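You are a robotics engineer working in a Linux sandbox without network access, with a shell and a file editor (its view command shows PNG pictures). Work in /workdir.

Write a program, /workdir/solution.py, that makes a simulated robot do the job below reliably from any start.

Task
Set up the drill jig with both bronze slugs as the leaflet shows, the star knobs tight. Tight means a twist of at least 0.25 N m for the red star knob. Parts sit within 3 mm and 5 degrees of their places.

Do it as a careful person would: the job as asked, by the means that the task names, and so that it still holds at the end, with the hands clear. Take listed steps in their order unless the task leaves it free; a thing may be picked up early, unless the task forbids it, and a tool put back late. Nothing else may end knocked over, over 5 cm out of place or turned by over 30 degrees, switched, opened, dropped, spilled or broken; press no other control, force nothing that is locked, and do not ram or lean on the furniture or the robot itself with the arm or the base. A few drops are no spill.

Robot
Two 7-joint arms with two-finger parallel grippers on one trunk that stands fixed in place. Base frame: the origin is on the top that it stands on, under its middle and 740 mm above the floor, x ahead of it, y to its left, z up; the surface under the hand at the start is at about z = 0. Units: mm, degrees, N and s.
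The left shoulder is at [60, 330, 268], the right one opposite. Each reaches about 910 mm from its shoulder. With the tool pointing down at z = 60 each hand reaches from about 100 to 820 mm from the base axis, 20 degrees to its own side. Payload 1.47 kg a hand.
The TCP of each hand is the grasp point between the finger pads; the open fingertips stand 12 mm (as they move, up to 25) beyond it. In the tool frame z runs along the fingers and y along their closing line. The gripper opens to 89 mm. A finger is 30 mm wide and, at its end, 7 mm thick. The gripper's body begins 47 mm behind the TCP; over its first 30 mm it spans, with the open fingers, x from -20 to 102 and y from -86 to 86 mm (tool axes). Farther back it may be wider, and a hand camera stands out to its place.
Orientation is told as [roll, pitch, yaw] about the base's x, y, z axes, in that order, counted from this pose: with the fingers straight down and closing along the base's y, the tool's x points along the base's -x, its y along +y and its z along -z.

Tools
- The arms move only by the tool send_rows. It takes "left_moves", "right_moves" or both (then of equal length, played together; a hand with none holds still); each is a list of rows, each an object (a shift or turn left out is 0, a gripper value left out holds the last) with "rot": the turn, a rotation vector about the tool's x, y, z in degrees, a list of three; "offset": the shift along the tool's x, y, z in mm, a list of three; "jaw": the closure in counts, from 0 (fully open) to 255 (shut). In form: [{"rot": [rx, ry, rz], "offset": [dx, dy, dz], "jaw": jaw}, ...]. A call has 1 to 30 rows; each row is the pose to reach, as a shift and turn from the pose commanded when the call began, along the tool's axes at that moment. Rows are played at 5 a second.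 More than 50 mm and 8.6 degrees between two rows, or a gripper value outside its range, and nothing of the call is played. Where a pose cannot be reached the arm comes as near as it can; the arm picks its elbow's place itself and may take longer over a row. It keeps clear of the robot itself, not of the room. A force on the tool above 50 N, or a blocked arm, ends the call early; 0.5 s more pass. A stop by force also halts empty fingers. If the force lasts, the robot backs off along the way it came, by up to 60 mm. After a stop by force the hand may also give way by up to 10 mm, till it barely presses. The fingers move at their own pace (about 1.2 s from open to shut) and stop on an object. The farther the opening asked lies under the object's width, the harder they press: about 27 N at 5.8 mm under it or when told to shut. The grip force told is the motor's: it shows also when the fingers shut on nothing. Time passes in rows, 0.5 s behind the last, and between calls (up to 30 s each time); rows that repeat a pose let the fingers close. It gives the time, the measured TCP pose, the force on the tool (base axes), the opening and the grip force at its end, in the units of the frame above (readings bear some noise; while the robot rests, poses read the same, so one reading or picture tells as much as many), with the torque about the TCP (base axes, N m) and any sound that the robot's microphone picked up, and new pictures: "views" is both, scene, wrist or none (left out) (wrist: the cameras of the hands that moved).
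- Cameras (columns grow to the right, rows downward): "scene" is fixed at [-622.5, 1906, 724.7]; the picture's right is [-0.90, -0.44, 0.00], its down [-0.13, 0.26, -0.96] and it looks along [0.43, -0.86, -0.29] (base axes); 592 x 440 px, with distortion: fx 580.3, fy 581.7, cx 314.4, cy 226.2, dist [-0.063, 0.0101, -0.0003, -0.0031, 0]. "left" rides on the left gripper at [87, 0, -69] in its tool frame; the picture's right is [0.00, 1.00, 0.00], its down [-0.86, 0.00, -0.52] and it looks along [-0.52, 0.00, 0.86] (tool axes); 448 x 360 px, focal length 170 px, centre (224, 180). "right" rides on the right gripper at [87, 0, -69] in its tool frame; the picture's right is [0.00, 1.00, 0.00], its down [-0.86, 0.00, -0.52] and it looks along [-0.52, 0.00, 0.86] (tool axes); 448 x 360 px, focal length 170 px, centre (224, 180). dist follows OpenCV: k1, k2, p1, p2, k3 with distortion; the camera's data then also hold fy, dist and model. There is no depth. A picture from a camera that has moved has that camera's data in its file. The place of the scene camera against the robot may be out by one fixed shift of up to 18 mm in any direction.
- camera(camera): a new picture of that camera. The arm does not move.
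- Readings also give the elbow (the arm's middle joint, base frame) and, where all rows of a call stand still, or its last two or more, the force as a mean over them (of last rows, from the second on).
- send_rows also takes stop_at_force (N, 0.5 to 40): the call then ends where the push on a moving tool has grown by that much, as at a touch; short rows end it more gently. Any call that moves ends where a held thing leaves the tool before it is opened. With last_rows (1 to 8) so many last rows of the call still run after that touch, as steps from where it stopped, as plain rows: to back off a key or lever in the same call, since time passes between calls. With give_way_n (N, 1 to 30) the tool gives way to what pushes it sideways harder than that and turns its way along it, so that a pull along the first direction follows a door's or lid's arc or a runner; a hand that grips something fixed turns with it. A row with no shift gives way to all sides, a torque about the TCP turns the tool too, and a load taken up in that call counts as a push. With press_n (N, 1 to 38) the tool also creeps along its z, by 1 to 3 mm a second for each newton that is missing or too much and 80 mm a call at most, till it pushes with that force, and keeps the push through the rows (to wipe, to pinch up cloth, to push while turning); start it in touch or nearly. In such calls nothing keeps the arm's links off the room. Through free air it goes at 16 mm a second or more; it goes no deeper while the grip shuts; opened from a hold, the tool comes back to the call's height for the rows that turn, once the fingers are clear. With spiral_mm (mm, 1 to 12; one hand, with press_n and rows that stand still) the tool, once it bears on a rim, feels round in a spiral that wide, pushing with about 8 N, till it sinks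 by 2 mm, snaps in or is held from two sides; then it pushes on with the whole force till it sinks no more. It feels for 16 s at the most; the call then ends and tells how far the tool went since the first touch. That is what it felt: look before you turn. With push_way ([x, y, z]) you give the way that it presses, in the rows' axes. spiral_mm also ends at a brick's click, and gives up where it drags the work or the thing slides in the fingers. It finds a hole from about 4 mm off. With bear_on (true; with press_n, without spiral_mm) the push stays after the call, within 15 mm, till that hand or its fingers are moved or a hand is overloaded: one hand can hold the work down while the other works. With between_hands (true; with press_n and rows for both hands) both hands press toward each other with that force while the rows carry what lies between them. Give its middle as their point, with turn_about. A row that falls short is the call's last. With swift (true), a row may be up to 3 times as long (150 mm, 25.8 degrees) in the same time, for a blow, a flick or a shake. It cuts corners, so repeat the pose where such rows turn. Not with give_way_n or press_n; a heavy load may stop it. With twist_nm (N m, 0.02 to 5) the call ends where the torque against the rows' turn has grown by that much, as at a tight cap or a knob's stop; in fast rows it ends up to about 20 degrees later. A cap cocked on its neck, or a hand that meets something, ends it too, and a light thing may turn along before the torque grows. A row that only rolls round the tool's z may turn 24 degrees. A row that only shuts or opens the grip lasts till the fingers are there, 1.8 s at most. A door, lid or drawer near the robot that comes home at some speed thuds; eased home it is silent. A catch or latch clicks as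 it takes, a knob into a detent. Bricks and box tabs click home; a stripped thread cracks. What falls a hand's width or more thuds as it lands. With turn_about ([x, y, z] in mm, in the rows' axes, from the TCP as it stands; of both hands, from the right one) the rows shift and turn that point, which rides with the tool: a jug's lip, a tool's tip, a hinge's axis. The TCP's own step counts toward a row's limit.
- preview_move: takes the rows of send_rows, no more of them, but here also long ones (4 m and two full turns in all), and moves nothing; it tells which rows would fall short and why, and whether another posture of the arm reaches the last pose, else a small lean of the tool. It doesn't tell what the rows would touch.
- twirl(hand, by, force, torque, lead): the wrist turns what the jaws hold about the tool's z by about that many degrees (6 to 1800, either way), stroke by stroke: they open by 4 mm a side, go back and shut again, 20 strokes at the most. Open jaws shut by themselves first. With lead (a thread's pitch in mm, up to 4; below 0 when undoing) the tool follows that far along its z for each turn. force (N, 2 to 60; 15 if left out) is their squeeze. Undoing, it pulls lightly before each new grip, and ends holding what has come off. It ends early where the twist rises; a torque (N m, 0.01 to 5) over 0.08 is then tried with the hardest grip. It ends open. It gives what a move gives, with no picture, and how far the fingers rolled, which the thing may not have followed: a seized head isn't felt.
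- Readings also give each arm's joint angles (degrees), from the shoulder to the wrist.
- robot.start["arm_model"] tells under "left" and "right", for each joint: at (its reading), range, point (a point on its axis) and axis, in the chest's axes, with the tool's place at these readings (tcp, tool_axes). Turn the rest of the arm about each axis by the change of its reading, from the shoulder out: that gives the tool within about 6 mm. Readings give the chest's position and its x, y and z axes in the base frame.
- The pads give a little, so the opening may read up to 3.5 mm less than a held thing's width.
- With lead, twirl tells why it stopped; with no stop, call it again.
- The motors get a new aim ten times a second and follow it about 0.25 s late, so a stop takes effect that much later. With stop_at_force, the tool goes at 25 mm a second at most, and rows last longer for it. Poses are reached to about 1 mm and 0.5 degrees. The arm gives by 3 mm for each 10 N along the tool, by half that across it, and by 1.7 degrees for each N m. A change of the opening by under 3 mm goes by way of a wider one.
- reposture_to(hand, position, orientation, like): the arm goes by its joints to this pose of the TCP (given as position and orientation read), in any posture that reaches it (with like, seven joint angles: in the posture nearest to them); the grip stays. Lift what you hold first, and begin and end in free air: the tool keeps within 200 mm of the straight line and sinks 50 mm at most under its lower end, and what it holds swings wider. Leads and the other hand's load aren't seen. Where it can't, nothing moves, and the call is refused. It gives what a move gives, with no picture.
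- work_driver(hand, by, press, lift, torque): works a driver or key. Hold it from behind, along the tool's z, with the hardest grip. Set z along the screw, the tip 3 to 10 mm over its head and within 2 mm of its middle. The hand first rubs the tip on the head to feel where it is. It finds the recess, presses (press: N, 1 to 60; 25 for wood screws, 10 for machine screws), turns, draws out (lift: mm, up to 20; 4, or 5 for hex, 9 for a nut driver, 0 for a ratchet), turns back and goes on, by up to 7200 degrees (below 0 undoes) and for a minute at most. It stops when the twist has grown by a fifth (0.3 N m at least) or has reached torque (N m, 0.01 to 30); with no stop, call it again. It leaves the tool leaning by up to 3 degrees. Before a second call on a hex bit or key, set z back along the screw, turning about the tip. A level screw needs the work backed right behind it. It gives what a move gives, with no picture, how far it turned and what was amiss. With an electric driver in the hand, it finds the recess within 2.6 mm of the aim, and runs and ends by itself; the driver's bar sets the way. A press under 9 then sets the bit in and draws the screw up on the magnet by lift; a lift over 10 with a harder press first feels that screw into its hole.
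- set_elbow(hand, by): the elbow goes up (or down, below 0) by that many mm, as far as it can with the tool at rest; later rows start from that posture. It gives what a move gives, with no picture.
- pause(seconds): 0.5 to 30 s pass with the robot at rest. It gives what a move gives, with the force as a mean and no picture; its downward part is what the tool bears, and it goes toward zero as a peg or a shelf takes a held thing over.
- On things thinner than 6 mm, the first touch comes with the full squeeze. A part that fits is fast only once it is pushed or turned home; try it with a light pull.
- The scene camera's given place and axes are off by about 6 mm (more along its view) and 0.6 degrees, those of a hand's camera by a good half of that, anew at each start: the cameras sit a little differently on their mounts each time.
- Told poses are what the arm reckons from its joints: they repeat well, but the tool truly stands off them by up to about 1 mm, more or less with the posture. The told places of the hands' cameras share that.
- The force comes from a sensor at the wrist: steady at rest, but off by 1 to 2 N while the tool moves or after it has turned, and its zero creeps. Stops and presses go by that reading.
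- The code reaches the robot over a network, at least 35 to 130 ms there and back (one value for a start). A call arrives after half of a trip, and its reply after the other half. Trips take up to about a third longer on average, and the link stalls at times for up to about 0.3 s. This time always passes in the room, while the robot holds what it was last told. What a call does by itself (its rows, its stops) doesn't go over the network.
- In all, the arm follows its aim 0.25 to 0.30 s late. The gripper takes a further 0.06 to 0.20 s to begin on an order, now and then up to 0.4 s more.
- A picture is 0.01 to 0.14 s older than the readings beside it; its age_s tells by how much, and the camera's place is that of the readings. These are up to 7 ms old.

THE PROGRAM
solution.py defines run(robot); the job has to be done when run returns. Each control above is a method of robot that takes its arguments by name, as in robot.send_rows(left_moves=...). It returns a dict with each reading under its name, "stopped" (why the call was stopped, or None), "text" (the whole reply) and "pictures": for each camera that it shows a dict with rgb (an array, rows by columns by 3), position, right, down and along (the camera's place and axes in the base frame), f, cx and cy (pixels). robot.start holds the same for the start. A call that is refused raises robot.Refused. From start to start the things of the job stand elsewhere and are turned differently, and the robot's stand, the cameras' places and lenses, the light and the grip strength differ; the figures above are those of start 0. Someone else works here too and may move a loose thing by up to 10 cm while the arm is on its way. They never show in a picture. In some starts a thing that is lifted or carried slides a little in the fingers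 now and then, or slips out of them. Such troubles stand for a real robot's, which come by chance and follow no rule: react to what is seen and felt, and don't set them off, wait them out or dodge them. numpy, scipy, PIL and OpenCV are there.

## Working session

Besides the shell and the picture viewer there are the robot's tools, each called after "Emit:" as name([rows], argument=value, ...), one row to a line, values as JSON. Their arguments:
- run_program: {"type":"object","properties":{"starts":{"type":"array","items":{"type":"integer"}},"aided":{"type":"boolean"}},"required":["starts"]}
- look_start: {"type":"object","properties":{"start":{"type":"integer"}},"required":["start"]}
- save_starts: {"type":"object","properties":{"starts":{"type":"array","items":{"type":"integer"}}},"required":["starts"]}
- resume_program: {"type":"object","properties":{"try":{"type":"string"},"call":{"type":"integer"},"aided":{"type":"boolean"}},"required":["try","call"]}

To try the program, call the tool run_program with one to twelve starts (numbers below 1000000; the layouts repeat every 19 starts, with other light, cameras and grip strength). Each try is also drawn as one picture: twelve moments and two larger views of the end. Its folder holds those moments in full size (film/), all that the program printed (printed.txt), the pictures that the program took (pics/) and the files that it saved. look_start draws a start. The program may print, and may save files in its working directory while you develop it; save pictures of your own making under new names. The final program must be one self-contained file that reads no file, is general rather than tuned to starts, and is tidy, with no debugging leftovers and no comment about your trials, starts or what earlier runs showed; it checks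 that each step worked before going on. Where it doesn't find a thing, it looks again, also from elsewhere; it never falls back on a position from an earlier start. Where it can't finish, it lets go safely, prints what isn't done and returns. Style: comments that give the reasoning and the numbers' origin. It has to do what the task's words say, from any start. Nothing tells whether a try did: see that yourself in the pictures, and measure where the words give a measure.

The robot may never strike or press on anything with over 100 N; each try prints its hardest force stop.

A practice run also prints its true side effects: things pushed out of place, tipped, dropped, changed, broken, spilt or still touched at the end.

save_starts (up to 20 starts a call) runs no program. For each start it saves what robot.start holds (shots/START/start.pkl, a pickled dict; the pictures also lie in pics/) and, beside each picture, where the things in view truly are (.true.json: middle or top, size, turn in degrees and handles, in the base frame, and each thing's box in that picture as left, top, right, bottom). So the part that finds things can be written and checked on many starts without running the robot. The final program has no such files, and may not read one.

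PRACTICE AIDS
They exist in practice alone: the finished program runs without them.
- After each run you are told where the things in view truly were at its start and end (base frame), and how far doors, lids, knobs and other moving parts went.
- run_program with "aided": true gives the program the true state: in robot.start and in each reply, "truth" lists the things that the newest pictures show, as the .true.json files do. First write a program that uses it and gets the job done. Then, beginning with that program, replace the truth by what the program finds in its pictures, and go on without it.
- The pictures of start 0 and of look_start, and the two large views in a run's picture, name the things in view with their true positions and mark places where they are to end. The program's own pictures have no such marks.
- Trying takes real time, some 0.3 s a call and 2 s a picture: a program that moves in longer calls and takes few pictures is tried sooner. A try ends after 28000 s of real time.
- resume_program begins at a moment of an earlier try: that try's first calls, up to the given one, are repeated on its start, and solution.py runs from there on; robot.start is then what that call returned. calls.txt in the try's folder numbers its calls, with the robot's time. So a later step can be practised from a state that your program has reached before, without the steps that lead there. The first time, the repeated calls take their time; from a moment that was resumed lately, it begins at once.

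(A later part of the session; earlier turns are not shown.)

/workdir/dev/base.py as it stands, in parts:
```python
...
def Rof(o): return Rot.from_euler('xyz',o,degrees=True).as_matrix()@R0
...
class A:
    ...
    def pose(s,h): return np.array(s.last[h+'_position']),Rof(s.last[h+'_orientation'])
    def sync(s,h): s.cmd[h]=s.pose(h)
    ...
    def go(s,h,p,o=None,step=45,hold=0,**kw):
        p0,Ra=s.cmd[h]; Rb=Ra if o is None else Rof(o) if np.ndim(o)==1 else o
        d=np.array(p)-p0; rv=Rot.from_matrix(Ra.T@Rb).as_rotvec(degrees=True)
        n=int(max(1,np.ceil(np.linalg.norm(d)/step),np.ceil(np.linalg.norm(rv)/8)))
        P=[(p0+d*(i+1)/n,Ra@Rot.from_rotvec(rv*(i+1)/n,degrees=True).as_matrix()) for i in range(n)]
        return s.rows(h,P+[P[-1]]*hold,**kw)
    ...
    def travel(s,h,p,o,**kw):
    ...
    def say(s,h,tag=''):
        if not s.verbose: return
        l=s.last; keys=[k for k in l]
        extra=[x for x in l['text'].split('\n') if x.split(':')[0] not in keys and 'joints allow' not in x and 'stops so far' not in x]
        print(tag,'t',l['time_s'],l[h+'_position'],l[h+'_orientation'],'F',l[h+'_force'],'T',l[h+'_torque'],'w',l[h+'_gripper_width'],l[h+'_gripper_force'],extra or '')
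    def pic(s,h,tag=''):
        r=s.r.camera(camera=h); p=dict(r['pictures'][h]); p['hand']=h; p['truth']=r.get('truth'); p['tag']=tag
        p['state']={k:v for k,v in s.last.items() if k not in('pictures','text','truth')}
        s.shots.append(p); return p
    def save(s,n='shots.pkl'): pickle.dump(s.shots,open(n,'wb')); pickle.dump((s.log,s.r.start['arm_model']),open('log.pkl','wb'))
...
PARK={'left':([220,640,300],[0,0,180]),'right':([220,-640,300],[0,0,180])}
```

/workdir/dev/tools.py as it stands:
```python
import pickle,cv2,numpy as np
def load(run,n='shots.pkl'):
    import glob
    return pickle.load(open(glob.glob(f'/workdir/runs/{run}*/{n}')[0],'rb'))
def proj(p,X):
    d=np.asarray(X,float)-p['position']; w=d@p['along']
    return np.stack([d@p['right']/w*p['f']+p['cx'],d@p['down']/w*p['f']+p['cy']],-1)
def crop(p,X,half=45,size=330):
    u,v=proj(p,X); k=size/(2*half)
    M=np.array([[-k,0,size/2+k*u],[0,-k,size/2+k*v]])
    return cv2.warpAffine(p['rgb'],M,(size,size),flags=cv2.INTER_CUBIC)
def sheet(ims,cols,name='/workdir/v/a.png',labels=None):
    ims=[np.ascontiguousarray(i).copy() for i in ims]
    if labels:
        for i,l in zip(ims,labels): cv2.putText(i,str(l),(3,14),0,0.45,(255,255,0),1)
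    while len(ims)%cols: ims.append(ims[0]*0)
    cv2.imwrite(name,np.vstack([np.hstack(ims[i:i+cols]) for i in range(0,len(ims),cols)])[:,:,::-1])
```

View /workdir/v/a.png

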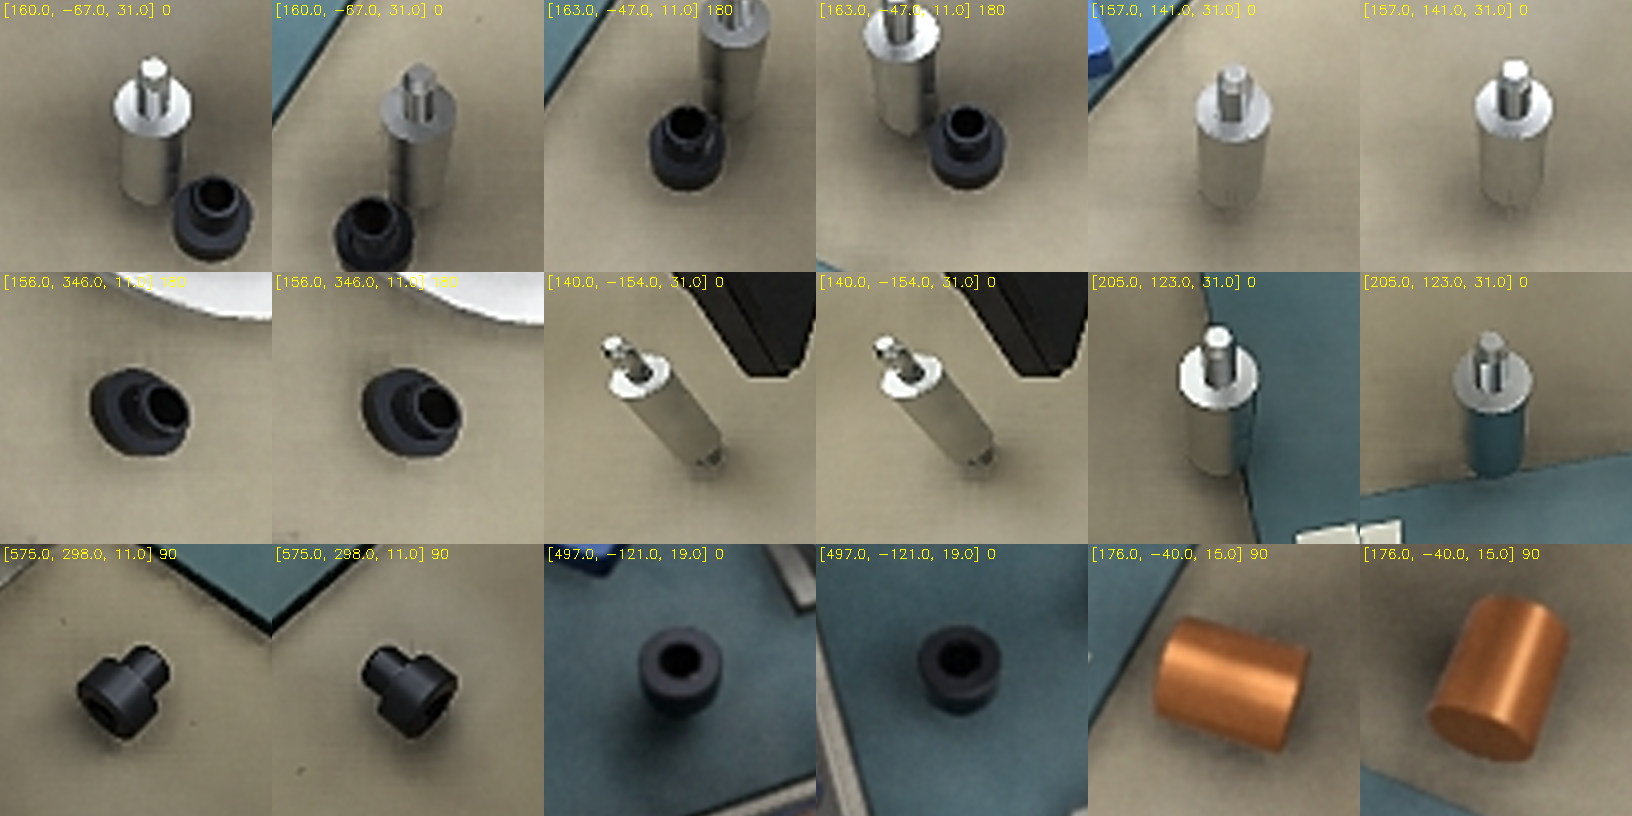

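View /workdir/v/b.png

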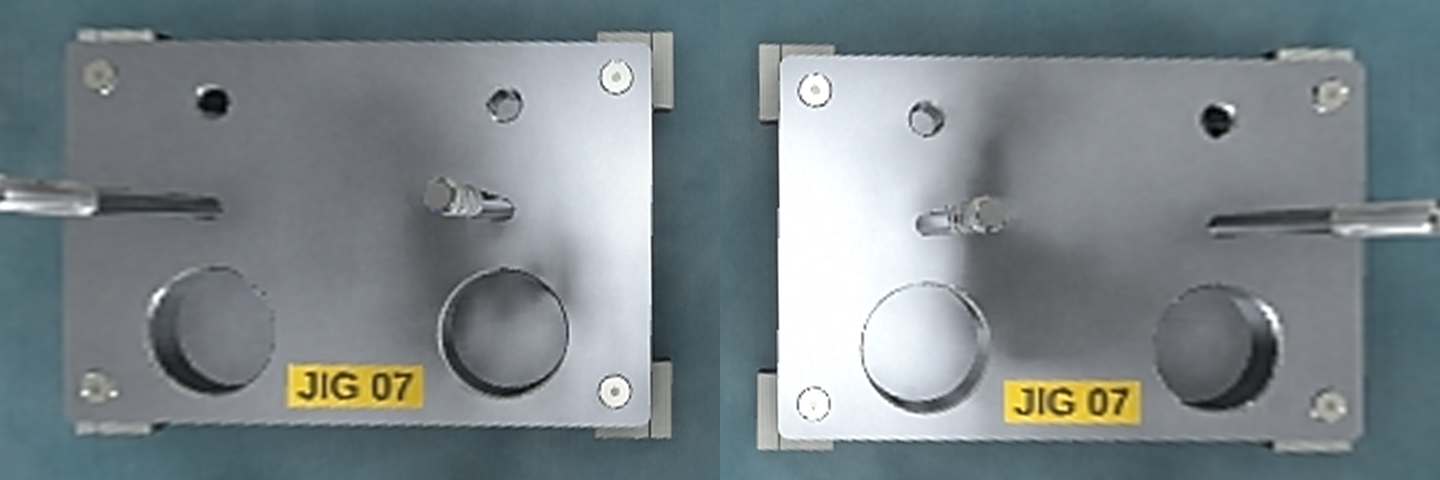

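```bash
cd /workdir; cat > dev/measure.py <<'EOF'
"""Offline: free-geometry fits, to measure the base and the parts."""
import sys; sys.path.insert(0,'/workdir/dev')
from tools import *
from scipy.spatial.transform import Rotation as Rot
from scipy.optimize import least_squares
def corr(p,c):
    A=np.array([p['right'],p['down'],p['along']]).T
    q=dict(p); q['position']=p['position']+A@c[:3]; A=A@Rot.from_rotvec(c[3:6],degrees=True).as_matrix()
    q['right'],q['down'],q['along']=A.T; q['f']=p['f']*(1+(c[6]/100 if len(c)>6 else 0)); return q
def circle(x,y,z,r,n):
    a=np.arange(n)*2*np.pi/n
    return np.stack([x+r*np.cos(a),y+r*np.sin(a),z+0*a],1),np.stack([-np.sin(a),np.cos(a),0*a],1)
def line(a,b,n):
    a=np.array(a,float);b=np.array(b,float);t=(np.arange(n)+.5)[:,None]/n
    return a+(b-a)*t,np.tile((b-a)/np.linalg.norm(b-a),(n,1))
def edges(p,P,T,reach):
    uv=proj(p,P); t=proj(p,P+T*.5)-uv; t/=np.linalg.norm(t,axis=1,keepdims=True)+1e-9; n=t[:,::-1]*[1,-1]
    s=np.arange(-reach-1,reach+1.01,.25)
    img=p['rgb'].astype('f4'); prof=0
    for k in(-1,0,1):
        q=(uv[:,None]+s[None,:,None]*n[:,None]+k*t[:,None]).astype('f4')
        prof=prof+cv2.remap(img,q[...,0],q[...,1],cv2.INTER_LINEAR)/3
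    g=np.linalg.norm(prof[:,4:]-prof[:,:-4],axis=2); s=s[2:-2]
    w=g*np.exp(-.5*(s/reach)**2); pk=(g[:,1:-1]>=g[:,2:])&(g[:,1:-1]>=g[:,:-2])
    i=np.argmax(w[:,1:-1]*pk,1)+1; r=np.arange(len(P)); a,b,c=g[r,i-1],g[r,i],g[r,i+1]
    off=s[i]+.25*np.clip(.5*(a-c)/np.minimum(a-2*b+c,-1e-6),-1,1)
    ok=(b>12)&(uv[:,0]>4)&(uv[:,0]<443)&(uv[:,1]>4)&(uv[:,1]<205)
    return uv+off[:,None]*n,n,ok
def solve(x,model,nv,reaches,prior):
    """model(x,i)->(cam,P,T,vis)"""
    x=np.array(x,float); x0=x.copy()
    for reach in reaches:
        M=[]
        for i in range(nv):
            p,P,T,vis=model(x,i); q,n,ok=edges(p,P,T,reach); M.append((q,n,ok&vis))
        def f(x):
            out=[]
            for i,(q,n,ok) in enumerate(M):
                p,P,T,_=model(x,i); out.append((((proj(p,P)-q)*n).sum(1))[ok])
            return np.concatenate(out+[(x-x0)/prior*.3])
        r=least_squares(f,x,loss='cauchy',f_scale=max(.35,reach/6),max_nfev=12); x=r.x
    return x,np.median(np.abs(r.fun))
def overlay(p,P,X,half,size):
    im=crop(p,X,half,size); k=size/(2*half); c=proj(p,X)
    for u in (c-proj(p,P))*k+size/2: cv2.circle(im,(int(u[0]*8),int(u[1]*8)),8,(255,0,255),-1,cv2.LINE_AA,3)
    return im
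def basemodel(g):
    px,pr,hx,hr,sy,lx,lw,lh,sx,ssy,sr,X,Y=g
    E=[line([-X,-95,28],[-X,95,28],30),line([X,-95,28],[X,95,28],30),line([-60,-Y,28],[60,-Y,28],20),line([-60,Y,28],[60,Y,28],20)]
    for s in(-1,1):
        E+=[circle(px,s*sy,28,pr,40),circle(hx,s*sy,28,hr,16),line([lx-lh+1,s*lw,28],[lx+lh-1,s*lw,28],8),line([lx+s*lh,-lw+1,28],[lx+s*lh,lw-1,28],16)]
        E+=[circle(t*sx,s*ssy,28,sr,12) for t in(-1,1)]
    return np.vstack([e[0] for e in E]),np.vstack([e[1] for e in E])
G0=[-34,22,44,6,50,-52,23,7.3,53,88,5.5,65,100]
def calib(s,h,B,free=False):
    V=[p for p in s if p['hand']==h and p['tag']=='cal']
    def model(x,i):
        P,T=basemodel(x[11:] if free else G0); R=Rot.from_rotvec([0,0,x[10]],degrees=True).as_matrix()
        return corr(V[i],x[:7]),P@R.T+x[7:10],T@R.T,np.ones(len(P),bool)
    x,e=solve([0]*7+[B[0],B[1],0,0]+(G0 if free else []),model,len(V),(7,5,4,3,2,1.5,1.2),np.array([5]*3+[.5]*3+[1]+[3,3,1,1]+([1]*13 if free else [])))
    return x,e,[overlay(model(x,i)[0],model(x,i)[1],[B[0],B[1],28],150,600) for i in range(2)]
if __name__=='__main__':
    np.set_printoptions(precision=2,suppress=True,linewidth=200)
    for r in('005_start0','005_start10'):
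        s=load(r)
        for h in('left','right'):
            x,e,im=calib(s,h,[410,30],True); print(r,h,x[:7],x[7:11],round(e,2),'\n   ',x[11:])
    sheet(im,2)
EOF
python3 dev/measure.py
```

```text
005_start0 left [-2.01 -5.46 -5.48 -0.48  0.49 -1.18  2.05] [409.74  29.62  -0.87   0.78] 0.21 
    [-34.02  21.09  43.26   5.65  49.2  -55.53  22.45   8.82  55.93  90.59   9.33  64.38  98.92]
005_start0 right [ 1.92 -1.06 -4.61 -0.57  0.23 -0.22  0.48] [409.85  31.82  -0.09  -0.  ] 0.21 
    [-34.41  21.6   43.36   5.35  49.74 -56.25  22.86   8.85  53.1   88.16   4.85  65.18 100.13]
005_start10 left [-1.28 -2.11  4.28 -0.47 -0.15 -0.28  2.23] [410.88  30.58  -2.31   0.39] 0.24 
    [-32.96  21.53  43.08   5.76  49.08 -51.06  22.7    4.41  52.15  86.53   4.74  63.99  98.38]
005_start10 right [ 0.31 -0.17 -1.54 -0.35  0.23 -0.19  0.72] [408.76  28.99  -0.06   0.26] 0.21 
    [-33.72  22.31  43.89   5.59  49.91 -52.03  22.84   6.87  53.2   88.29   4.83  65.29 100.36]
```

View /workdir/v/a.png

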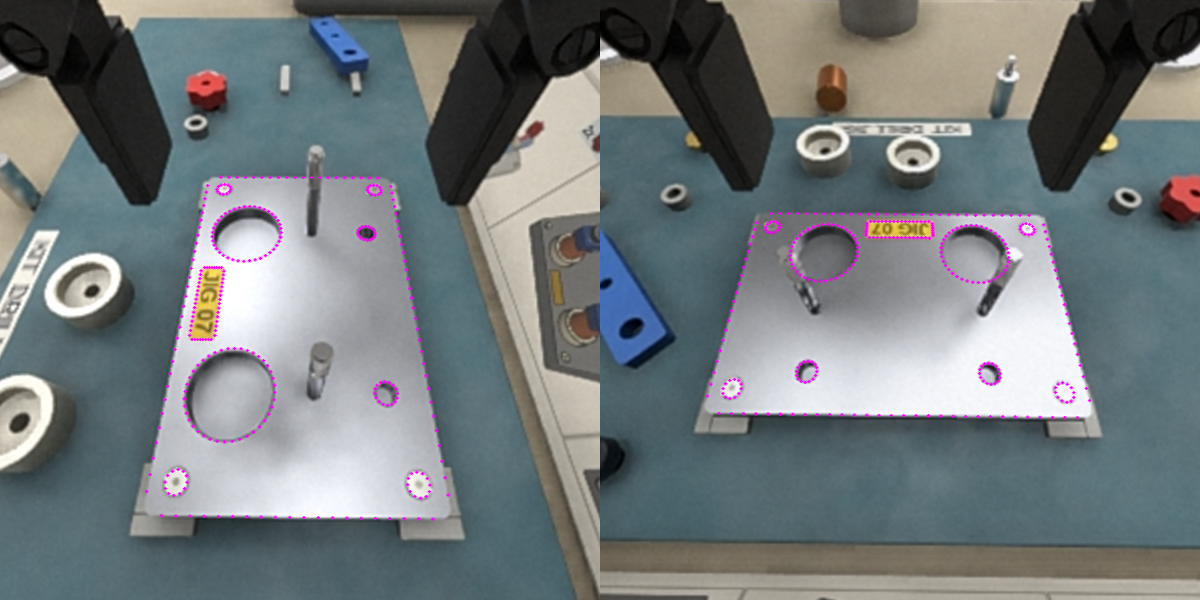

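```bash
cd /workdir; cat > dev/kin.py <<'EOF'
def turns(axis, degrees):
    return Rot.from_rotvec(axis * np.radians(degrees)[..., None]).as_matrix()

class Chain:
    def __init__(self, start, side):
        model = start['arm_model'][side]
        chest, axes = np.array(start['chest position']), np.array(start['chest axes'])
        self.at, self.limits = np.array(model['at']), np.array(model['range'])
        self.points = np.array(model['point']) @ axes + chest
        self.axes = np.array(model['axis']) @ axes
        self.axes /= np.linalg.norm(self.axes, axis=1, keepdims=True)
        self.tcp = np.array(start[side + '_position']); self.tool = Rof(start[side + '_orientation'])
        self.sense = np.sign(self.axes[0, 2])
    def forward(self, q):
        R, t = np.tile(np.eye(3), (len(q), 1, 1)), np.zeros((len(q), 3))
        points, axes = [], []
        for i in range(7):
            axes.append(R @ self.axes[i]); points.append(R @ self.points[i] + t)
            step = turns(axes[-1], q[:, i] - self.at[i])
            R, t = step @ R, np.einsum('nij,nj->ni', step, t - points[-1]) + points[-1]
        return R @ self.tcp + t, R @ self.tool, np.stack(points, 1), np.stack(axes, 1)
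    def solve(self, p, R, q):
        q = np.array(q, float); free = [0, 1, 3, 4, 5, 6]
        for _ in range(25):
            at, tool, points, axes = self.forward(q)
            miss = np.hstack([p - at, 200 * Rot.from_matrix(R @ tool.transpose(0, 2, 1)).as_rotvec()])
            J = np.concatenate([np.cross(axes, at[:, None] - points), 200 * axes], 2)[:, free]
            step = np.degrees(np.linalg.solve(J @ J.transpose(0, 2, 1) + 100 * np.eye(6), J @ miss[..., None])[..., 0])
            q[:, free] += step / np.maximum(1, np.abs(step).max(1, keepdims=True) / 25)
        return (q + 180) % 360 - 180, np.linalg.norm(miss, axis=1)
    def seed(self, p, R):
        d = p[:, :2] - self.points[0, :2]; phi = np.degrees(np.arctan2(d[:, 1], d[:, 0]))
        yaw = np.degrees(np.arctan2(-R[:, 0, 1], R[:, 1, 1]))
        q = np.tile([0., 10, 0, 120, 0, 55, 0], (len(p), 1))
        q[:, 0] = self.sense * phi; q[:, 6] = self.sense * (180 - (yaw - phi) % 360)
        return q
def repose(a,h,p,o):
    c=Chain(a.r.start,h); R=Rof(o); p=np.array(p,float)
    q,e=c.solve(p[None],R[None],c.seed(p[None],R[None]))
    t=a.last['time_s']
    a.last=a.r.reposture_to(hand=h,position=list(p),orientation=list(map(float,o)),like=list(q[0])); a.cmd[h]=(p,R)
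    print('repose',round(a.last['time_s']-t,1),'s err',np.round(a.pose(h)[0]-p,1),np.round(q[0]),np.round(np.array(a.last[h+'_joint angles'])-q[0]))
def jaw(w): return int(round(np.clip(255*(1-w/89),0,255)))
def tip(w): return 12+np.sqrt(55**2-(w/2-9)**2)-42.04
EOF
cat dev/base.py dev/kin.py > solution.py; cat >> solution.py <<'EOF'
def run(robot):
    a=A(robot); h='right'; B=np.array([409.,29.2,0])
    repose(a,'left',*PARK['left'])
    def chain(name,c,w,tipz,yaw,to,tipto,lift=20,pyaw=-90):
        print('=====',name)
        c=np.array([c[0]-.7,c[1]-.5]); 
        repose(a,h,[*c,200],[0,0,yaw]); a.go(h,[*c,tipz+tip(w)+40],jaw=jaw(w+16)); a.pic(h,name+' over')
        a.go(h,[*c,tipz+tip(w)],step=10,stop_at_force=6); a.pic(h,name+' round')
        a.go(h,a.cmd[h][0],jaw=255,say=True); a.go(h,[*c,200],hold=2,say=True); a.pic(h,name+' held')
        t=B[:2]+to
        repose(a,h,[*t,200],[0,0,pyaw]); a.go(h,[*t,tipto+tip(w)+lift],hold=1,say=True); a.pic(h,name+' at')
        a.go(h,[*t,tipto+tip(w)-4],step=3,stop_at_force=4,say=True); a.last=robot.pause(seconds=.5); a.say(h,'rest'); print('tips at',a.pose(h)[0][2]-tip(w))
        if name=='knob': return
        if a.pose(h)[0][2]-tip(w)>tipto+2.5:
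            a.go(h,a.cmd[h][0],hold=2,press_n=10,spiral_mm=4); print('tips at',a.pose(h)[0][2]-tip(w))
        a.pic(h,name+' in')
        a.go(h,a.cmd[h][0],jaw=jaw(w+10),say=True); p=a.cmd[h][0]; a.go(h,p+[0,0,45]); a.pic(h,name+' left'); a.go(h,[*p[:2],200])
    chain('pillar',[205,123],18,25,180,[44,-50],18+25,pyaw=180)
    chain('ring',[272,-34],42,8+12,180,[-34,-50],20+12,pyaw=180)
    chain('slug',[377,-305],30,8+18,180,[-34,-50],32+18,pyaw=180)
    a.save()
EOF
```

```text
(no output)
```

Emit:
run_program(starts=[10], aided=true)

```text
start 10: the program ran to its end; ended at 83 s after 56 calls; force stops 0; side effects: none; picture: runs/006_start10/film.png
truly, at the start (base frame, mm): white seat ring middle [284.0, 40.0, 19.0], turned -3.0 degrees; bronze slug middle [176.0, -40.0, 15.0], turned -85.0 degrees; rest pillar middle [205.0, 123.0, 31.0], turned -1.0 degrees; blue jig leaf middle [449.0, 344.0, 18.0], turned 17.0 degrees; black drill guide middle [575.0, 298.0, 11.0], turned 90.0 degrees; thick washer middle [255.0, 205.0, 18.0], turned -90.0 degrees; white seat ring middle [272.0, -34.0, 19.0], turned -15.0 degrees; bronze slug middle [377.0, -305.0, 26.0], turned -165.0 degrees; rest pillar middle [140.0, -154.0, 31.0], turned -28.0 degrees; blue jig leaf middle [402.0, -158.0, 14.0], turned 135.0 degrees; black drill guide middle [497.0, -121.0, 19.0], turned -71.0 degrees; thick washer middle [255.0, -145.0, 18.0], turned -90.0 degrees; red star knob middle [325.0, 246.0, 20.0], turned -145.0 degrees; red star knob middle [256.0, -304.0, 20.0], turned -156.0 degrees; jig base middle [410.0, 30.0, 51.0], turned -90.0 degrees; jig kit board middle [370.0, 30.0, 10.0], turned -90.0 degrees
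truly, at the end (base frame, mm): white seat ring middle [284.0, 40.0, 19.0], turned -3.0 degrees; bronze slug middle [176.0, -40.0, 15.0], turned -85.0 degrees; rest pillar middle [454.0, -20.0, 48.0], turned -1.0 degrees; blue jig leaf middle [449.0, 344.0, 18.0], turned 17.0 degrees; black drill guide middle [575.0, 298.0, 11.0], turned 90.0 degrees; thick washer middle [255.0, 205.0, 18.0], turned -90.0 degrees; white seat ring middle [376.0, -20.0, 27.0], turned -10.0 degrees; bronze slug middle [435.0, -324.0, 26.0], turned -159.0 degrees; rest pillar middle [140.0, -154.0, 31.0], turned -28.0 degrees; blue jig leaf middle [402.0, -158.0, 14.0], turned 135.0 degrees; black drill guide middle [497.0, -121.0, 19.0], turned -71.0 degrees; thick washer middle [255.0, -145.0, 18.0], turned -90.0 degrees; red star knob middle [325.0, 246.0, 20.0], turned -145.0 degrees; red star knob middle [256.0, -304.0, 20.0], turned -156.0 degrees; jig base middle [410.0, 30.0, 51.0], turned -90.0 degrees; jig kit board middle [370.0, 30.0, 10.0], turned -90.0 degrees
[-0.3, -0.1, -0.7] T [0.02, -0.04, 0.0] w 18.2 28.3 
END [453.  -20.8  64. ] t 20.4 [453.8, -20.3, 67.1] [0.2, 0.1, 179.9] F [0.3, -0.1, 0.2] T [0.02, 0.01, 0.0] w 18.2 28.1 
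rest t 21.4 [453.7, -20.4, 67.1] [0.2, 0.1, 179.9] F [0.5, 0.0, 0.1] T [0.01, 0.03, 0.01] w 18.2 27.9 
tips at 42.13999999999999
go [453.8 -20.3  67.1] t 22.6 [453.4, -20.6, 67.0] [0.2, 0.1, 179.9] F [-0.1, -0.1, 0.2] T [0.03, -0.01, 0.01] w 28.1 0.1 
===== ring
repose 2.2 s err [ 0.9  0.5 -0.3] [ 54. -19.   0. 141.  -0.  58.  54.] [-2.  0.  2. -0.  1.  0. -1.]
go [271.3 -34.5  43.6] t 32.2 [270.9, -34.6, 43.7] [0.2, 0.0, 179.9] F [-0.1, -0.4, 0.3] T [0.04, -0.01, -0.01] w 40.3 27.7 
go [271.3 -34.5 200. ] t 34.0 [271.3, -34.6, 200.2] [0.1, 0.0, 179.9] F [-0.1, -0.1, -0.3] T [0.02, -0.03, -0.01] w 40.3 28.2 
repose 1.9 s err [0.  0.1 0.1] [ 44.  -3.   0. 126.  -0.  58.  44.] [ 3. -0. -3. -0. -0.  0.  0.]
go [375.  -20.8  75.6] t 38.1 [375.3, -20.5, 75.5] [0.2, 0.0, 180.0] F [0.2, 0.4, -0.4] T [-0.07, 0.04, 0.0] w 40.3 27.6 
END [375.  -20.8  51.6] t 40.2 [375.1, -20.3, 61.7] [0.1, 0.0, 179.9] F [-0.4, 0.1, -0.1] T [0.07, 0.06, -0.01] w 40.3 28.0 
rest t 41.2 [375.2, -20.3, 61.8] [0.1, 0.0, 179.9] F [-0.6, 0.0, -0.4] T [0.07, 0.1, 0.0] w 40.3 28.0 
tips at 38.16505239872142
END [375.1 -20.3  61.7] t 58.8 [374.0, -20.1, 52.5] [0.6, 0.9, -175.2] F [-5.2, -3.2, 10.5] T [0.21, 0.29, 0.15] w 40.3 28.0 
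tips at 28.865052398721424
go [374.  -20.1  52.5] t 60.9 [374.0, -20.3, 52.5] [0.6, 0.9, -175.3] F [-0.1, -0.1, -0.5] T [0.02, -0.03, 0.01] w 52.1 0.2 
===== slug
repose 1.7 s err [ 0.3 -0.4  0.3] [  4. -29.   0. 148.  -0.  60.   4.] [-0. -0.  0.  0.  0. -0. -0.]
go [ 376.3 -305.5   50.6] t 69.8 [376.2, -305.4, 51.1] [0.0, 0.0, 180.0] F [0.5, -0.2, 0.2] T [0.03, 0.07, 0.0] w 0.0 20.3 
go [ 376.3 -305.5  200. ] t 71.6 [376.1, -305.3, 200.5] [0.0, 0.1, 180.0] F [0.2, -0.1, 0.1] T [0.02, 0.03, -0.01] w 0.0 20.5 
repose 2.4 s err [ 0.8 -0.7  0.3] [ 44.  -3.   0. 126.  -0.  58.  44.] [-3. -0.  3.  0.  0.  0. -0.]
go [375.  -20.8  94.6] t 76.2 [374.6, -20.8, 93.9] [0.1, 0.0, 180.0] F [0.3, -0.3, 0.0] T [0.04, 0.03, 0.0] w 0.0 20.6 
go [375.  -20.8  70.6] t 78.4 [375.0, -20.7, 70.4] [0.1, 0.0, 180.0] F [-0.2, 0.2, 0.0] T [-0.02, -0.03, 0.0] w 0.0 20.0 
rest t 79.5 [375.1, -20.5, 70.6] [0.0, 0.0, 180.0] F [-0.2, 0.2, -0.1] T [-0.02, -0.03, 0.0] w 0.0 20.3 
tips at 45.96825226865341
go [375.  -20.8  70.6] t 81.1 [375.1, -20.5, 70.6] [0.0, 0.0, 180.0] F [-0.3, 0.0, 0.0] T [0.0, -0.04, 0.0] w 39.9 0.0
```

```bash
cd /workdir; python3 - <<'EOF'
import sys; sys.path.insert(0,'dev')
from tools import *
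log,_=load('006','log.pkl')
seen=set()
for l in log:
    x=[t for t in l['text'].split('\n') if t.split(':')[0] not in l and 'joints allow' not in t]
    k=[k for k in l if k not in seen]; seen|=set(k)
    if x or l['stopped']: print(l['time_s'],x,l['stopped'],k)
s=load('006')
sheet([cv2.resize(p['rgb'][::-1,::-1][90:270,134:314],None,fx=1.6,fy=1.6,interpolation=cv2.INTER_CUBIC) for p in s[:12]],6,labels=[p['tag'] for p in s])
EOF
head -8 runs/006_start10/printed.txt
```

```text
20.4 [] stopped in row 8 (right hand): the force on the tool changed by as much as was asked; the commanded pose now lies on the row's line, as far along as the tool got ['stopped in row 8 (right hand)']
40.2 [] stopped in row 8 (right hand): the force on the tool changed by as much as was asked; the commanded pose now lies on the row's line, as far along as the tool got []
repose 2.7 s err [-0.6  0.3  0.4] [-63. -25.   0. 129.  -0.  76. -63.] [-0. -0.  0.  0.  0. -0.  0.]
===== pillar
repose 4.9 s err [-0.5  0.2  0.1] [ 72.   3.   0. 119.  -0.  59.  72.] [-8. -0.  9.  0. -1. -0.  1.]
go [204.3 122.5  50. ] t 13.0 [204.2, 122.1, 49.9] [0.1, 0.1, 179.9] F [0.0, 0.0, 0.3] T [0.04, -0.01, 0.0] w 18.2 28.0 
go [204.3 122.5 200. ] t 14.8 [204.2, 122.2, 199.8] [0.1, 0.0, 179.9] F [0.2, -0.1, -0.8] T [0.02, 0.02, 0.0] w 18.2 28.1 
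repose 1.6 s err [ 0.1  0.  -0.4] [ 38.   7.   0. 113.  -0.  60.  38.] [ 0. -0. -0.  0. -0.  0.  0.]
go [453.  -20.8  88. ] t 17.8 [453.1, -20.8, 88.1] [0.1, 0.1, 179.9] F [-0.3, -0.1, -0.7] T [0.02, -0.04, 0.0] w 18.2 28.3 
END [453.  -20.8  64. ] t 20.4 [453.8, -20.3, 67.1] [0.2, 0.1, 179.9] F [0.3, -0.1, 0.2] T [0.02, 0.01, 0.0] w 18.2 28.1 
```

View /workdir/v/a.png

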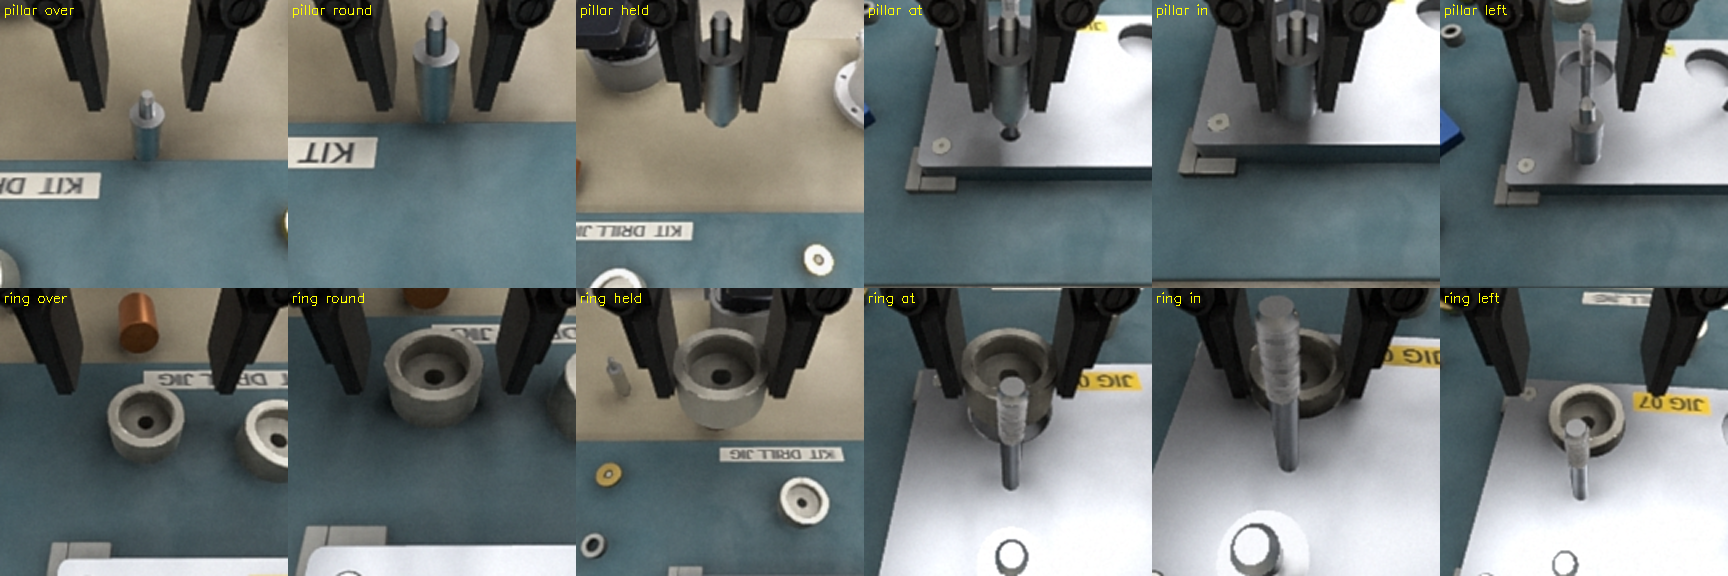

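```bash
cd /workdir; sed -n '36,42p' runs/006_start10/calls.txt; sed -i "s/extra=\[x for x in l\['text'\].split('\\\\n') if x.split(':')\[0\] not in keys and/extra=[x[:330] for x in l['text'].split('\\\\n') if (x.split(':')[0] not in keys or x.split(':')[0] not in s.r.start) and 'changed by as much' not in x and/" dev/base.py; grep -n "extra=" dev/base.py
cat dev/base.py dev/kin.py > solution.py; cat >> solution.py <<'EOF'
def run(robot):
    a=A(robot); h='right'; B=np.array([409.5,29.5,0])
    repose(a,'left',*PARK['left'])
    def chain(name,c,w,tipz,yaw,to,tipto,lift=20,pyaw=-90):
        print('=====',name)
        repose(a,h,[*c,200],[0,0,yaw]); a.go(h,[*c,tipz+tip(w)+70],jaw=jaw(w+16)); p=a.pic(h,name+' over')
        t=min([t for t in p['truth'] if name in t['name']],key=lambda t:np.linalg.norm(np.subtract(t['centre'][:2],c))); c=np.array(t['centre'][:2])-.4
        if name=='leaf': yaw=t['yaw']+270
        a.travel(h,[*c,tipz+tip(w)+70],[0,0,yaw])
        a.go(h,[*c,tipz+tip(w)],step=10,stop_at_force=6); a.pic(h,name+' round')
        a.go(h,a.cmd[h][0],jaw=255,say=True); a.go(h,[*c,200],hold=2); a.pic(h,name+' held')
        t=B[:2]+to
        repose(a,h,[*t,200],[0,0,pyaw]); a.go(h,[*t,tipto+tip(w)+lift],hold=1,say=True); a.pic(h,name+' at')
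        a.go(h,[*t,tipto+tip(w)-4],step=3,stop_at_force=4,say=True); print('tips at',a.pose(h)[0][2]-tip(w))
        if name=='knob':
            a.pic(h,'knob on')
            for i in range(4):
                a.last=robot.twirl(hand=h,by=1800,force=15,torque=0.4,lead=1.25); a.sync(h); a.say(h,'twirl'); a.pic(h,'tw')
                print([t for t in a.shots[-1]['truth'] if 'knob' in t['name'] and t['centre'][2]>50])
                if 'twist' in a.last['text']: break
        else:
          if a.pose(h)[0][2]-tip(w)>tipto+1.5:
            a.go(h,a.cmd[h][0],hold=2,press_n=8); print('press: tips at',a.pose(h)[0][2]-tip(w))
          if a.pose(h)[0][2]-tip(w)>tipto+1.5:
            a.go(h,a.cmd[h][0],hold=2,press_n=10,spiral_mm=4); print('spiral: tips at',a.pose(h)[0][2]-tip(w))
        a.pic(h,name+' in')
        a.go(h,a.cmd[h][0],jaw=jaw(w+10)); p=a.cmd[h][0]; a.go(h,p+[0,0,45]); a.pic(h,name+' left'); a.go(h,[*p[:2],200])
    chain('pillar',[205,123],18,25,180,[44,-50],17+25,pyaw=180)
    chain('ring',[272,-34],42,8+14,180,[-34,-50],16+14,pyaw=180)
    chain('slug',[377,-305],30,8+18,180,[-34,-50],28+18,pyaw=180)
    chain('leaf',[402,-158],28,8+2,45,[5,-50],64+2,lift=36,pyaw=180)
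    chain('guide',[497,-121],22,8+13,180,[-34,-50],66+13,pyaw=180)
    chain('washer',[255,-145],24,15,180,[8,-50],76.5,lift=25,pyaw=180)
    chain('knob',[256,-304],36,8+12,180,[8,-50],90+12,pyaw=180)
    a.save()
EOF
```

```text
36 61.7 s send_rows
37 61.7 s camera
38 63.1 s send_rows
39 64.8 s reposture_to
40 66.0 s send_rows
41 66.0 s camera
42 68.2 s send_rows
51:        extra=[x[:330] for x in l['text'].split('\n') if (x.split(':')[0] not in keys or x.split(':')[0] not in s.r.start) and 'changed by as much' not in x and 'joints allow' not in x and 'stops so far' not in x]
```

Emit:
run_program(starts=[10], aided=true)

```text
start 10: the program ran to its end; ended at 381 s after 138 calls; force stops 0; side effects: none; picture: runs/007_start10/film.png
truly, at the start (base frame, mm): white seat ring middle [284.0, 40.0, 19.0], turned -3.0 degrees; bronze slug middle [176.0, -40.0, 15.0], turned -85.0 degrees; rest pillar middle [205.0, 123.0, 31.0], turned -1.0 degrees; blue jig leaf middle [449.0, 344.0, 18.0], turned 17.0 degrees; black drill guide middle [575.0, 298.0, 11.0], turned 90.0 degrees; thick washer middle [255.0, 205.0, 18.0], turned -90.0 degrees; white seat ring middle [272.0, -34.0, 19.0], turned -15.0 degrees; bronze slug middle [377.0, -305.0, 26.0], turned -165.0 degrees; rest pillar middle [140.0, -154.0, 31.0], turned -28.0 degrees; blue jig leaf middle [402.0, -158.0, 14.0], turned 135.0 degrees; black drill guide middle [497.0, -121.0, 19.0], turned -71.0 degrees; thick washer middle [255.0, -145.0, 18.0], turned -90.0 degrees; red star knob middle [325.0, 246.0, 20.0], turned -145.0 degrees; red star knob middle [256.0, -304.0, 20.0], turned -156.0 degrees; jig base middle [410.0, 30.0, 51.0], turned -90.0 degrees; jig kit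 board middle [370.0, 30.0, 10.0], turned -90.0 degrees
truly, at the end (base frame, mm): white seat ring middle [284.0, 40.0, 19.0], turned -3.0 degrees; bronze slug middle [176.0, -40.0, 15.0], turned -85.0 degrees; rest pillar middle [454.0, -20.0, 48.0], turned -4.0 degrees; blue jig leaf middle [449.0, 344.0, 18.0], turned 17.0 degrees; black drill guide middle [575.0, 298.0, 11.0], turned 90.0 degrees; thick washer middle [255.0, 205.0, 18.0], turned -90.0 degrees; white seat ring middle [305.0, -107.0, 19.0], turned -12.0 degrees; bronze slug middle [377.0, -20.0, 34.0], turned -169.0 degrees; rest pillar middle [140.0, -154.0, 31.0], turned -28.0 degrees; blue jig leaf middle [413.0, -20.0, 65.0], turned -90.0 degrees; black drill guide middle [376.0, -20.0, 66.0], turned -73.0 degrees; thick washer middle [418.0, -20.0, 74.0], turned -78.0 degrees; red star knob middle [325.0, 246.0, 20.0], turned -145.0 degrees; red star knob middle [418.0, -20.0, 90.0], turned 143.0 degrees; jig base middle [410.0, 30.0, 51.0], turned -90.0 degrees; jig kit board middle [370.0, 30.0, 10.0], turned -90.0 degrees
.  -0.  59.  41.] [-2. -0.  2.  0. -0. -0.  0.]
go [417.5 -20.5 126.4] t 134.3 [417.6, -20.8, 127.0] [-0.1, 0.1, 179.9] F [-0.4, 0.1, 0.0] T [-0.01, -0.06, 0.0] w 23.8 28.0 
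END [417.5 -20.5  97.4] t 137.2 [418.0, -20.3, 99.5] [0.0, 0.1, 180.0] F [-0.4, 0.4, 0.7] T [-0.09, -0.03, -0.01] w 23.8 27.7 
tips at 74.62187912901607
===== knob
repose 2.0 s err [0.1 0.1 0.1] [  8. -60.   0. 165.  -0.  75.   8.] [-0. -0.  0.  0.  0.  0.  0.]
go [ 255.6 -304.4   44.2] t 150.1 [255.3, -304.3, 44.4] [0.0, 0.0, 180.0] F [-0.5, -0.1, 0.3] T [0.0, -0.08, 0.0] w 37.0 28.7 ['left_mean force: [-0.21, 0.13, -0.16]', 'right_mean force: [-0.45, -0.07, 0.04]']
repose 2.5 s err [0.1 0.1 0.4] [ 41.   2.   0. 119.  -0.  59.  41.] [ 3. -0. -3.  0.  0. -0. -0.]
go [417.5 -20.5 146.2] t 155.6 [417.4, -20.8, 146.0] [-0.1, 0.1, -179.9] F [0.0, 0.0, -0.5] T [0.0, -0.01, 0.0] w 37.0 27.7 
END [417.5 -20.5 122.2] t 158.0 [417.7, -20.1, 124.8] [-0.1, 0.1, -179.9] F [0.0, -0.2, 0.5] T [0.0, 0.0, 0.0] w 37.0 28.0 
tips at 100.58136013499785
twirl t 223.3 [418.3, -20.3, 121.3] [0.6, 0.3, 59.7] F [-0.2, 0.0, 0.1] T [0.0, -0.02, 0.0] w 54.8 0.1 ['left_mean force: [-0.07, 0.37, -0.31]', 'right_mean force: [-0.19, -0.08, 0.09]', 'fingers rolled: 1020.0', 'strokes: 7']
[{'name': 'red star knob', 'centre': [418.0, -20.0, 96.0], 'size': [37.0, 32.0, 23.0], 'yaw': -96.0, 'tilt': 0, 'foot_top_z': [85.0, 108.0]}]
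twirl t 287.4 [418.2, -19.7, 118.6] [-0.6, 0.2, 69.4] F [-0.3, 0.2, 0.4] T [-0.04, -0.03, 0.0] w 54.8 0.0 ['left_mean force: [-0.06, 0.71, -0.23]', 'right_mean force: [-0.16, 0.24, 0.32]', 'fingers rolled: 890.0', 'strokes: 6']
[{'name': 'red star knob', 'centre': [418.0, -20.0, 93.0], 'size': [37.0, 32.0, 23.0], 'yaw': 92.0, 'tilt': 0, 'foot_top_z': [82.0, 105.0]}]
twirl t 352.9 [418.4, -20.5, 116.5] [-0.1, 0.3, 69.6] F [-0.3, 0.2, 0.1] T [-0.03, -0.04, -0.01] w 54.5 0.0 ['left_mean force: [-0.01, 0.64, 0.09]', 'right_mean force: [-0.14, 0.13, 0.06]', 'fingers rolled: 900.0', 'strokes: 6']
[{'name': 'red star knob', 'centre': [418.0, -20.0, 90.0], 'size': [37.0, 32.0, 23.0], 'yaw': -90.0, 'tilt': 0, 'foot_top_z': [79.0, 102.0]}]
twirl t 378.3 [418.8, -20.2, 116.5] [0.3, -0.3, 173.5] F [-0.1, 0.1, 0.3] T [-0.01, -0.02, 0.0] w 54.1 0.1 ['left_mean force: [-0.05, 0.62, -0.04]', 'right_mean force: [-0.12, 0.13, 0.34]', 'fingers rolled: 108.0', 'strokes: 3']
[{'name': 'red star knob', 'centre': [418.0, -20.0, 90.0], 'size': [37.0, 32.0, 23.0], 'yaw': 143.0, 'tilt': 0, 'foot_top_z': [78.0, 101.0]}]
```

```bash
cd /workdir; grep -v "^repose" runs/007_start10/printed.txt | cut -c1-420 | head -36
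```

```text
===== pillar
go [204.6 122.6  50. ] t 15.0 [204.4, 122.4, 49.9] [0.2, 0.1, -180.0] F [0.4, 0.0, -0.2] T [0.06, 0.06, 0.0] w 18.2 28.1 ['left_mean force: [-0.43, 0.08, 0.01]', 'right_mean force: [0.26, -0.21, -0.4]']
go [453.5 -20.5  87. ] t 21.3 [453.7, -21.0, 86.7] [-0.1, -0.1, 179.8] F [0.2, -0.8, -1.2] T [0.11, 0.03, 0.0] w 18.2 28.1 
END [453.5 -20.5  63. ] t 23.6 [453.8, -20.5, 67.1] [-0.1, -0.1, 179.8] F [-0.5, 0.6, 0.5] T [-0.1, -0.04, 0.0] w 18.2 28.2 
tips at 42.13999999999999
===== ring
go [271.6 -34.4  45.6] t 35.3 [271.3, -34.6, 45.9] [-0.1, -0.1, 179.8] F [-0.3, 0.3, -0.6] T [-0.05, -0.05, 0.0] w 0.0 21.5 ['left_mean force: [-0.34, 0.29, -0.08]', 'right_mean force: [-0.33, 0.35, -0.59]']
go [375.5 -20.5  73.6] t 39.8 [375.0, -20.4, 73.9] [0.0, -0.1, -180.0] F [0.0, 0.1, -0.1] T [-0.02, 0.01, 0.0] w 0.0 22.2 
go [375.5 -20.5  49.6] t 42.2 [375.6, -20.7, 49.4] [0.0, -0.1, 180.0] F [-0.5, -0.1, -0.1] T [0.01, -0.07, 0.0] w 0.0 22.1 
tips at 25.765052398721423
===== slug
go [ 376.6 -305.4   50.6] t 54.6 [376.5, -305.2, 50.4] [-0.1, -0.1, 179.9] F [-0.9, 0.2, 0.3] T [0.01, -0.01, 0.0] w 29.7 27.7 ['left_mean force: [-0.42, 0.02, -0.28]', 'right_mean force: [-1.17, 0.46, 0.73]']
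go [375.5 -20.5  90.6] t 60.9 [375.0, -19.9, 90.4] [0.0, -0.1, 179.9] F [-0.3, -0.2, -2.6] T [0.03, -0.05, 0.0] w 29.7 27.9 
go [375.5 -20.5  66.6] t 63.2 [375.0, -20.6, 66.1] [0.0, -0.1, 179.9] F [0.2, 0.3, -1.8] T [-0.05, 0.04, 0.0] w 29.7 28.2 
tips at 41.46825226865341
===== leaf
go [ 401.6 -158.4   34.7] t 76.3 [401.1, -158.7, 35.4] [-0.2, 0.1, 45.1] F [0.2, -0.7, -0.3] T [0.06, -0.12, -0.04] w 28.1 28.2 ['left_mean force: [-0.35, 0.48, -0.18]', 'right_mean force: [-0.14, -0.68, 0.34]']
go [414.5 -20.5 126.7] t 82.5 [414.5, -20.6, 126.8] [0.1, -0.2, 179.7] F [0.6, -0.1, -3.0] T [0.02, 0.1, 0.0] w 28.1 28.4 
END [414.5 -20.5  86.7] t 85.8 [414.4, -20.4, 93.1] [0.1, -0.2, 179.7] F [-0.5, -0.2, -2.0] T [0.04, -0.06, 0.0] w 28.1 27.9 
tips at 68.36774424948337
END [414.4 -20.4  93.1] t 87.0 [414.5, -19.9, 92.7] [0.1, 0.2, 179.6] F [-4.6, -2.9, 6.1] T [-0.03, -0.22, -0.07] w 28.1 27.5 ['left_mean force: [-0.33, 0.29, 0.03]', 'right_mean force: [-4.17, -2.61, 5.27]']
press: tips at 67.96774424948339
END [414.5 -19.9  92.7] t 99.0 [413.4, -20.2, 89.5] [-0.1, 0.8, -179.5] F [-1.0, -0.5, -1.3] T [-0.06, -0.01, -0.03] w 28.1 27.7 ['left_mean force: [-0.34, 0.24, 0.02]', 'right_mean force: [-1.22, -1.24, 6.15]', 'the right tool went since the first touch: [-1.1, -0.1, -3.5]', 'stopped in row 3 (right hand): it sank and bears again, or is held from two sides; the commanded pose is now the measured one']
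spiral: tips at 64.76774424948337
===== guide
go [ 496.6 -121.4   45.9] t 111.5 [497.2, -121.4, 46.2] [0.0, 0.0, -179.9] F [0.3, -0.3, 0.3] T [0.09, 0.0, 0.01] w 22.1 27.7 ['left_mean force: [-0.29, 0.31, -0.14]', 'right_mean force: [0.18, -0.46, 0.13]']
go [375.5 -20.5 123.9] t 115.7 [375.8, -20.4, 124.1] [0.0, 0.0, -179.9] F [0.0, 0.2, 0.1] T [-0.03, -0.01, 0.0] w 22.1 28.3 
go [375.5 -20.5  99.9] t 117.9 [375.7, -20.5, 99.9] [0.0, 0.0, -179.9] F [-0.2, 0.1, -0.3] T [0.0, -0.02, 0.01] w 22.1 27.8 
tips at 74.97637566535482
===== washer
go [ 254.6 -145.4   39.9] t 129.5 [254.5, -145.6, 39.8] [-0.1, 0.0, 180.0] F [-0.4, 0.2, 0.4] T [-0.04, -0.04, 0.0] w 24.1 28.0 ['left_mean force: [-0.17, 0.12, -0.22]', 'right_mean force: [-0.38, 0.2, 0.39]']
go [417.5 -20.5 126.4] t 134.3 [417.6, -20.8, 127.0] [-0.1, 0.1, 179.9] F [-0.4, 0.1, 0.0] T [-0.01, -0.06, 0.0] w 23.8 28.0 
END [417.5 -20.5  97.4] t 137.2 [418.0, -20.3, 99.5] [0.0, 0.1, 180.0] F [-0.4, 0.4, 0.7] T [-0.09, -0.03, -0.01] w 23.8 27.7 
tips at 74.62187912901607
===== knob
go [ 255.6 -304.4   44.2] t 150.1 [255.3, -304.3, 44.4] [0.0, 0.0, 180.0] F [-0.5, -0.1, 0.3] T [0.0, -0.08, 0.0] w 37.0 28.7 ['left_mean force: [-0.21, 0.13, -0.16]', 'right_mean force: [-0.45, -0.07, 0.04]']
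```

```bash
cd /workdir; python3 - <<'EOF'
import sys; sys.path.insert(0,'dev')
from tools import *
s=load('007')
for p in s:
    if p['tag']=='tw': print({k:v for k,v in p['state'].items() if not k.startswith(('left','chest'))})
T=['leaf round','leaf held','leaf at','leaf left','guide held','guide at','washer round','washer held','washer at','knob held','knob on','knob left']
d={p['tag']:p for p in s}
sheet([cv2.resize(d[t]['rgb'][::-1,::-1][90:300,134:314],None,fx=1.6,fy=1.6,interpolation=cv2.INTER_CUBIC) for t in T],6,labels=T)
EOF
```

```text
{'stopped': None, 'time_s': 223.3, 'right_position': [418.3, -20.3, 121.3], 'right_orientation': [0.6, 0.3, 59.7], 'right_force': [-0.2, 0.0, 0.1], 'right_mean force': [-0.19, -0.08, 0.09], 'right_torque': [0.0, -0.02, 0.0], 'right_gripper_width': 54.8, 'right_gripper_force': 0.1, 'right_joint angles': [38.0, 9.2, 2.7, 124.5, 0.1, 46.9, 160.9], 'right_elbow': [135.9, -267.2, 548.9], 'fingers rolled': 1020.0, 'strokes': 7}
{'stopped': None, 'time_s': 287.4, 'right_position': [418.2, -19.7, 118.6], 'right_orientation': [-0.6, 0.2, 69.4], 'right_force': [-0.3, 0.2, 0.4], 'right_mean force': [-0.16, 0.24, 0.32], 'right_torque': [-0.04, -0.03, 0.0], 'right_gripper_width': 54.8, 'right_gripper_force': 0.0, 'right_joint angles': [34.9, 9.1, 6.4, 125.2, -2.3, 45.6, 153.4], 'right_elbow': [136.9, -268.9, 549.1], 'fingers rolled': 890.0, 'strokes': 6}
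{'stopped': None, 'time_s': 352.9, 'right_position': [418.4, -20.5, 116.5], 'right_orientation': [-0.1, 0.3, 69.6], 'right_force': [-0.3, 0.2, 0.1], 'right_mean force': [-0.14, 0.13, 0.06], 'right_torque': [-0.03, -0.04, -0.01], 'right_gripper_width': 54.5, 'right_gripper_force': 0.0, 'right_joint angles': [34.5, 9.5, 6.5, 125.0, -1.8, 45.8, 152.6], 'right_elbow': [139.0, -268.0, 548.2], 'fingers rolled': 900.0, 'strokes': 6}
{'stopped': 'the twist at the wrist rose to the torque asked for', 'time_s': 378.3, 'right_position': [418.8, -20.2, 116.5], 'right_orientation': [0.3, -0.3, 173.5], 'right_force': [-0.1, 0.1, 0.3], 'right_mean force': [-0.12, 0.13, 0.34], 'right_torque': [-0.01, -0.02, 0.0], 'right_gripper_width': 54.1, 'right_gripper_force': 0.1, 'right_joint angles': [25.8, 10.0, 15.3, 124.7, -3.7, 46.1, 50.0], 'right_elbow': [145.0, -273.8, 547.9], 'fingers rolled': 108.0, 'strokes': 3}
```

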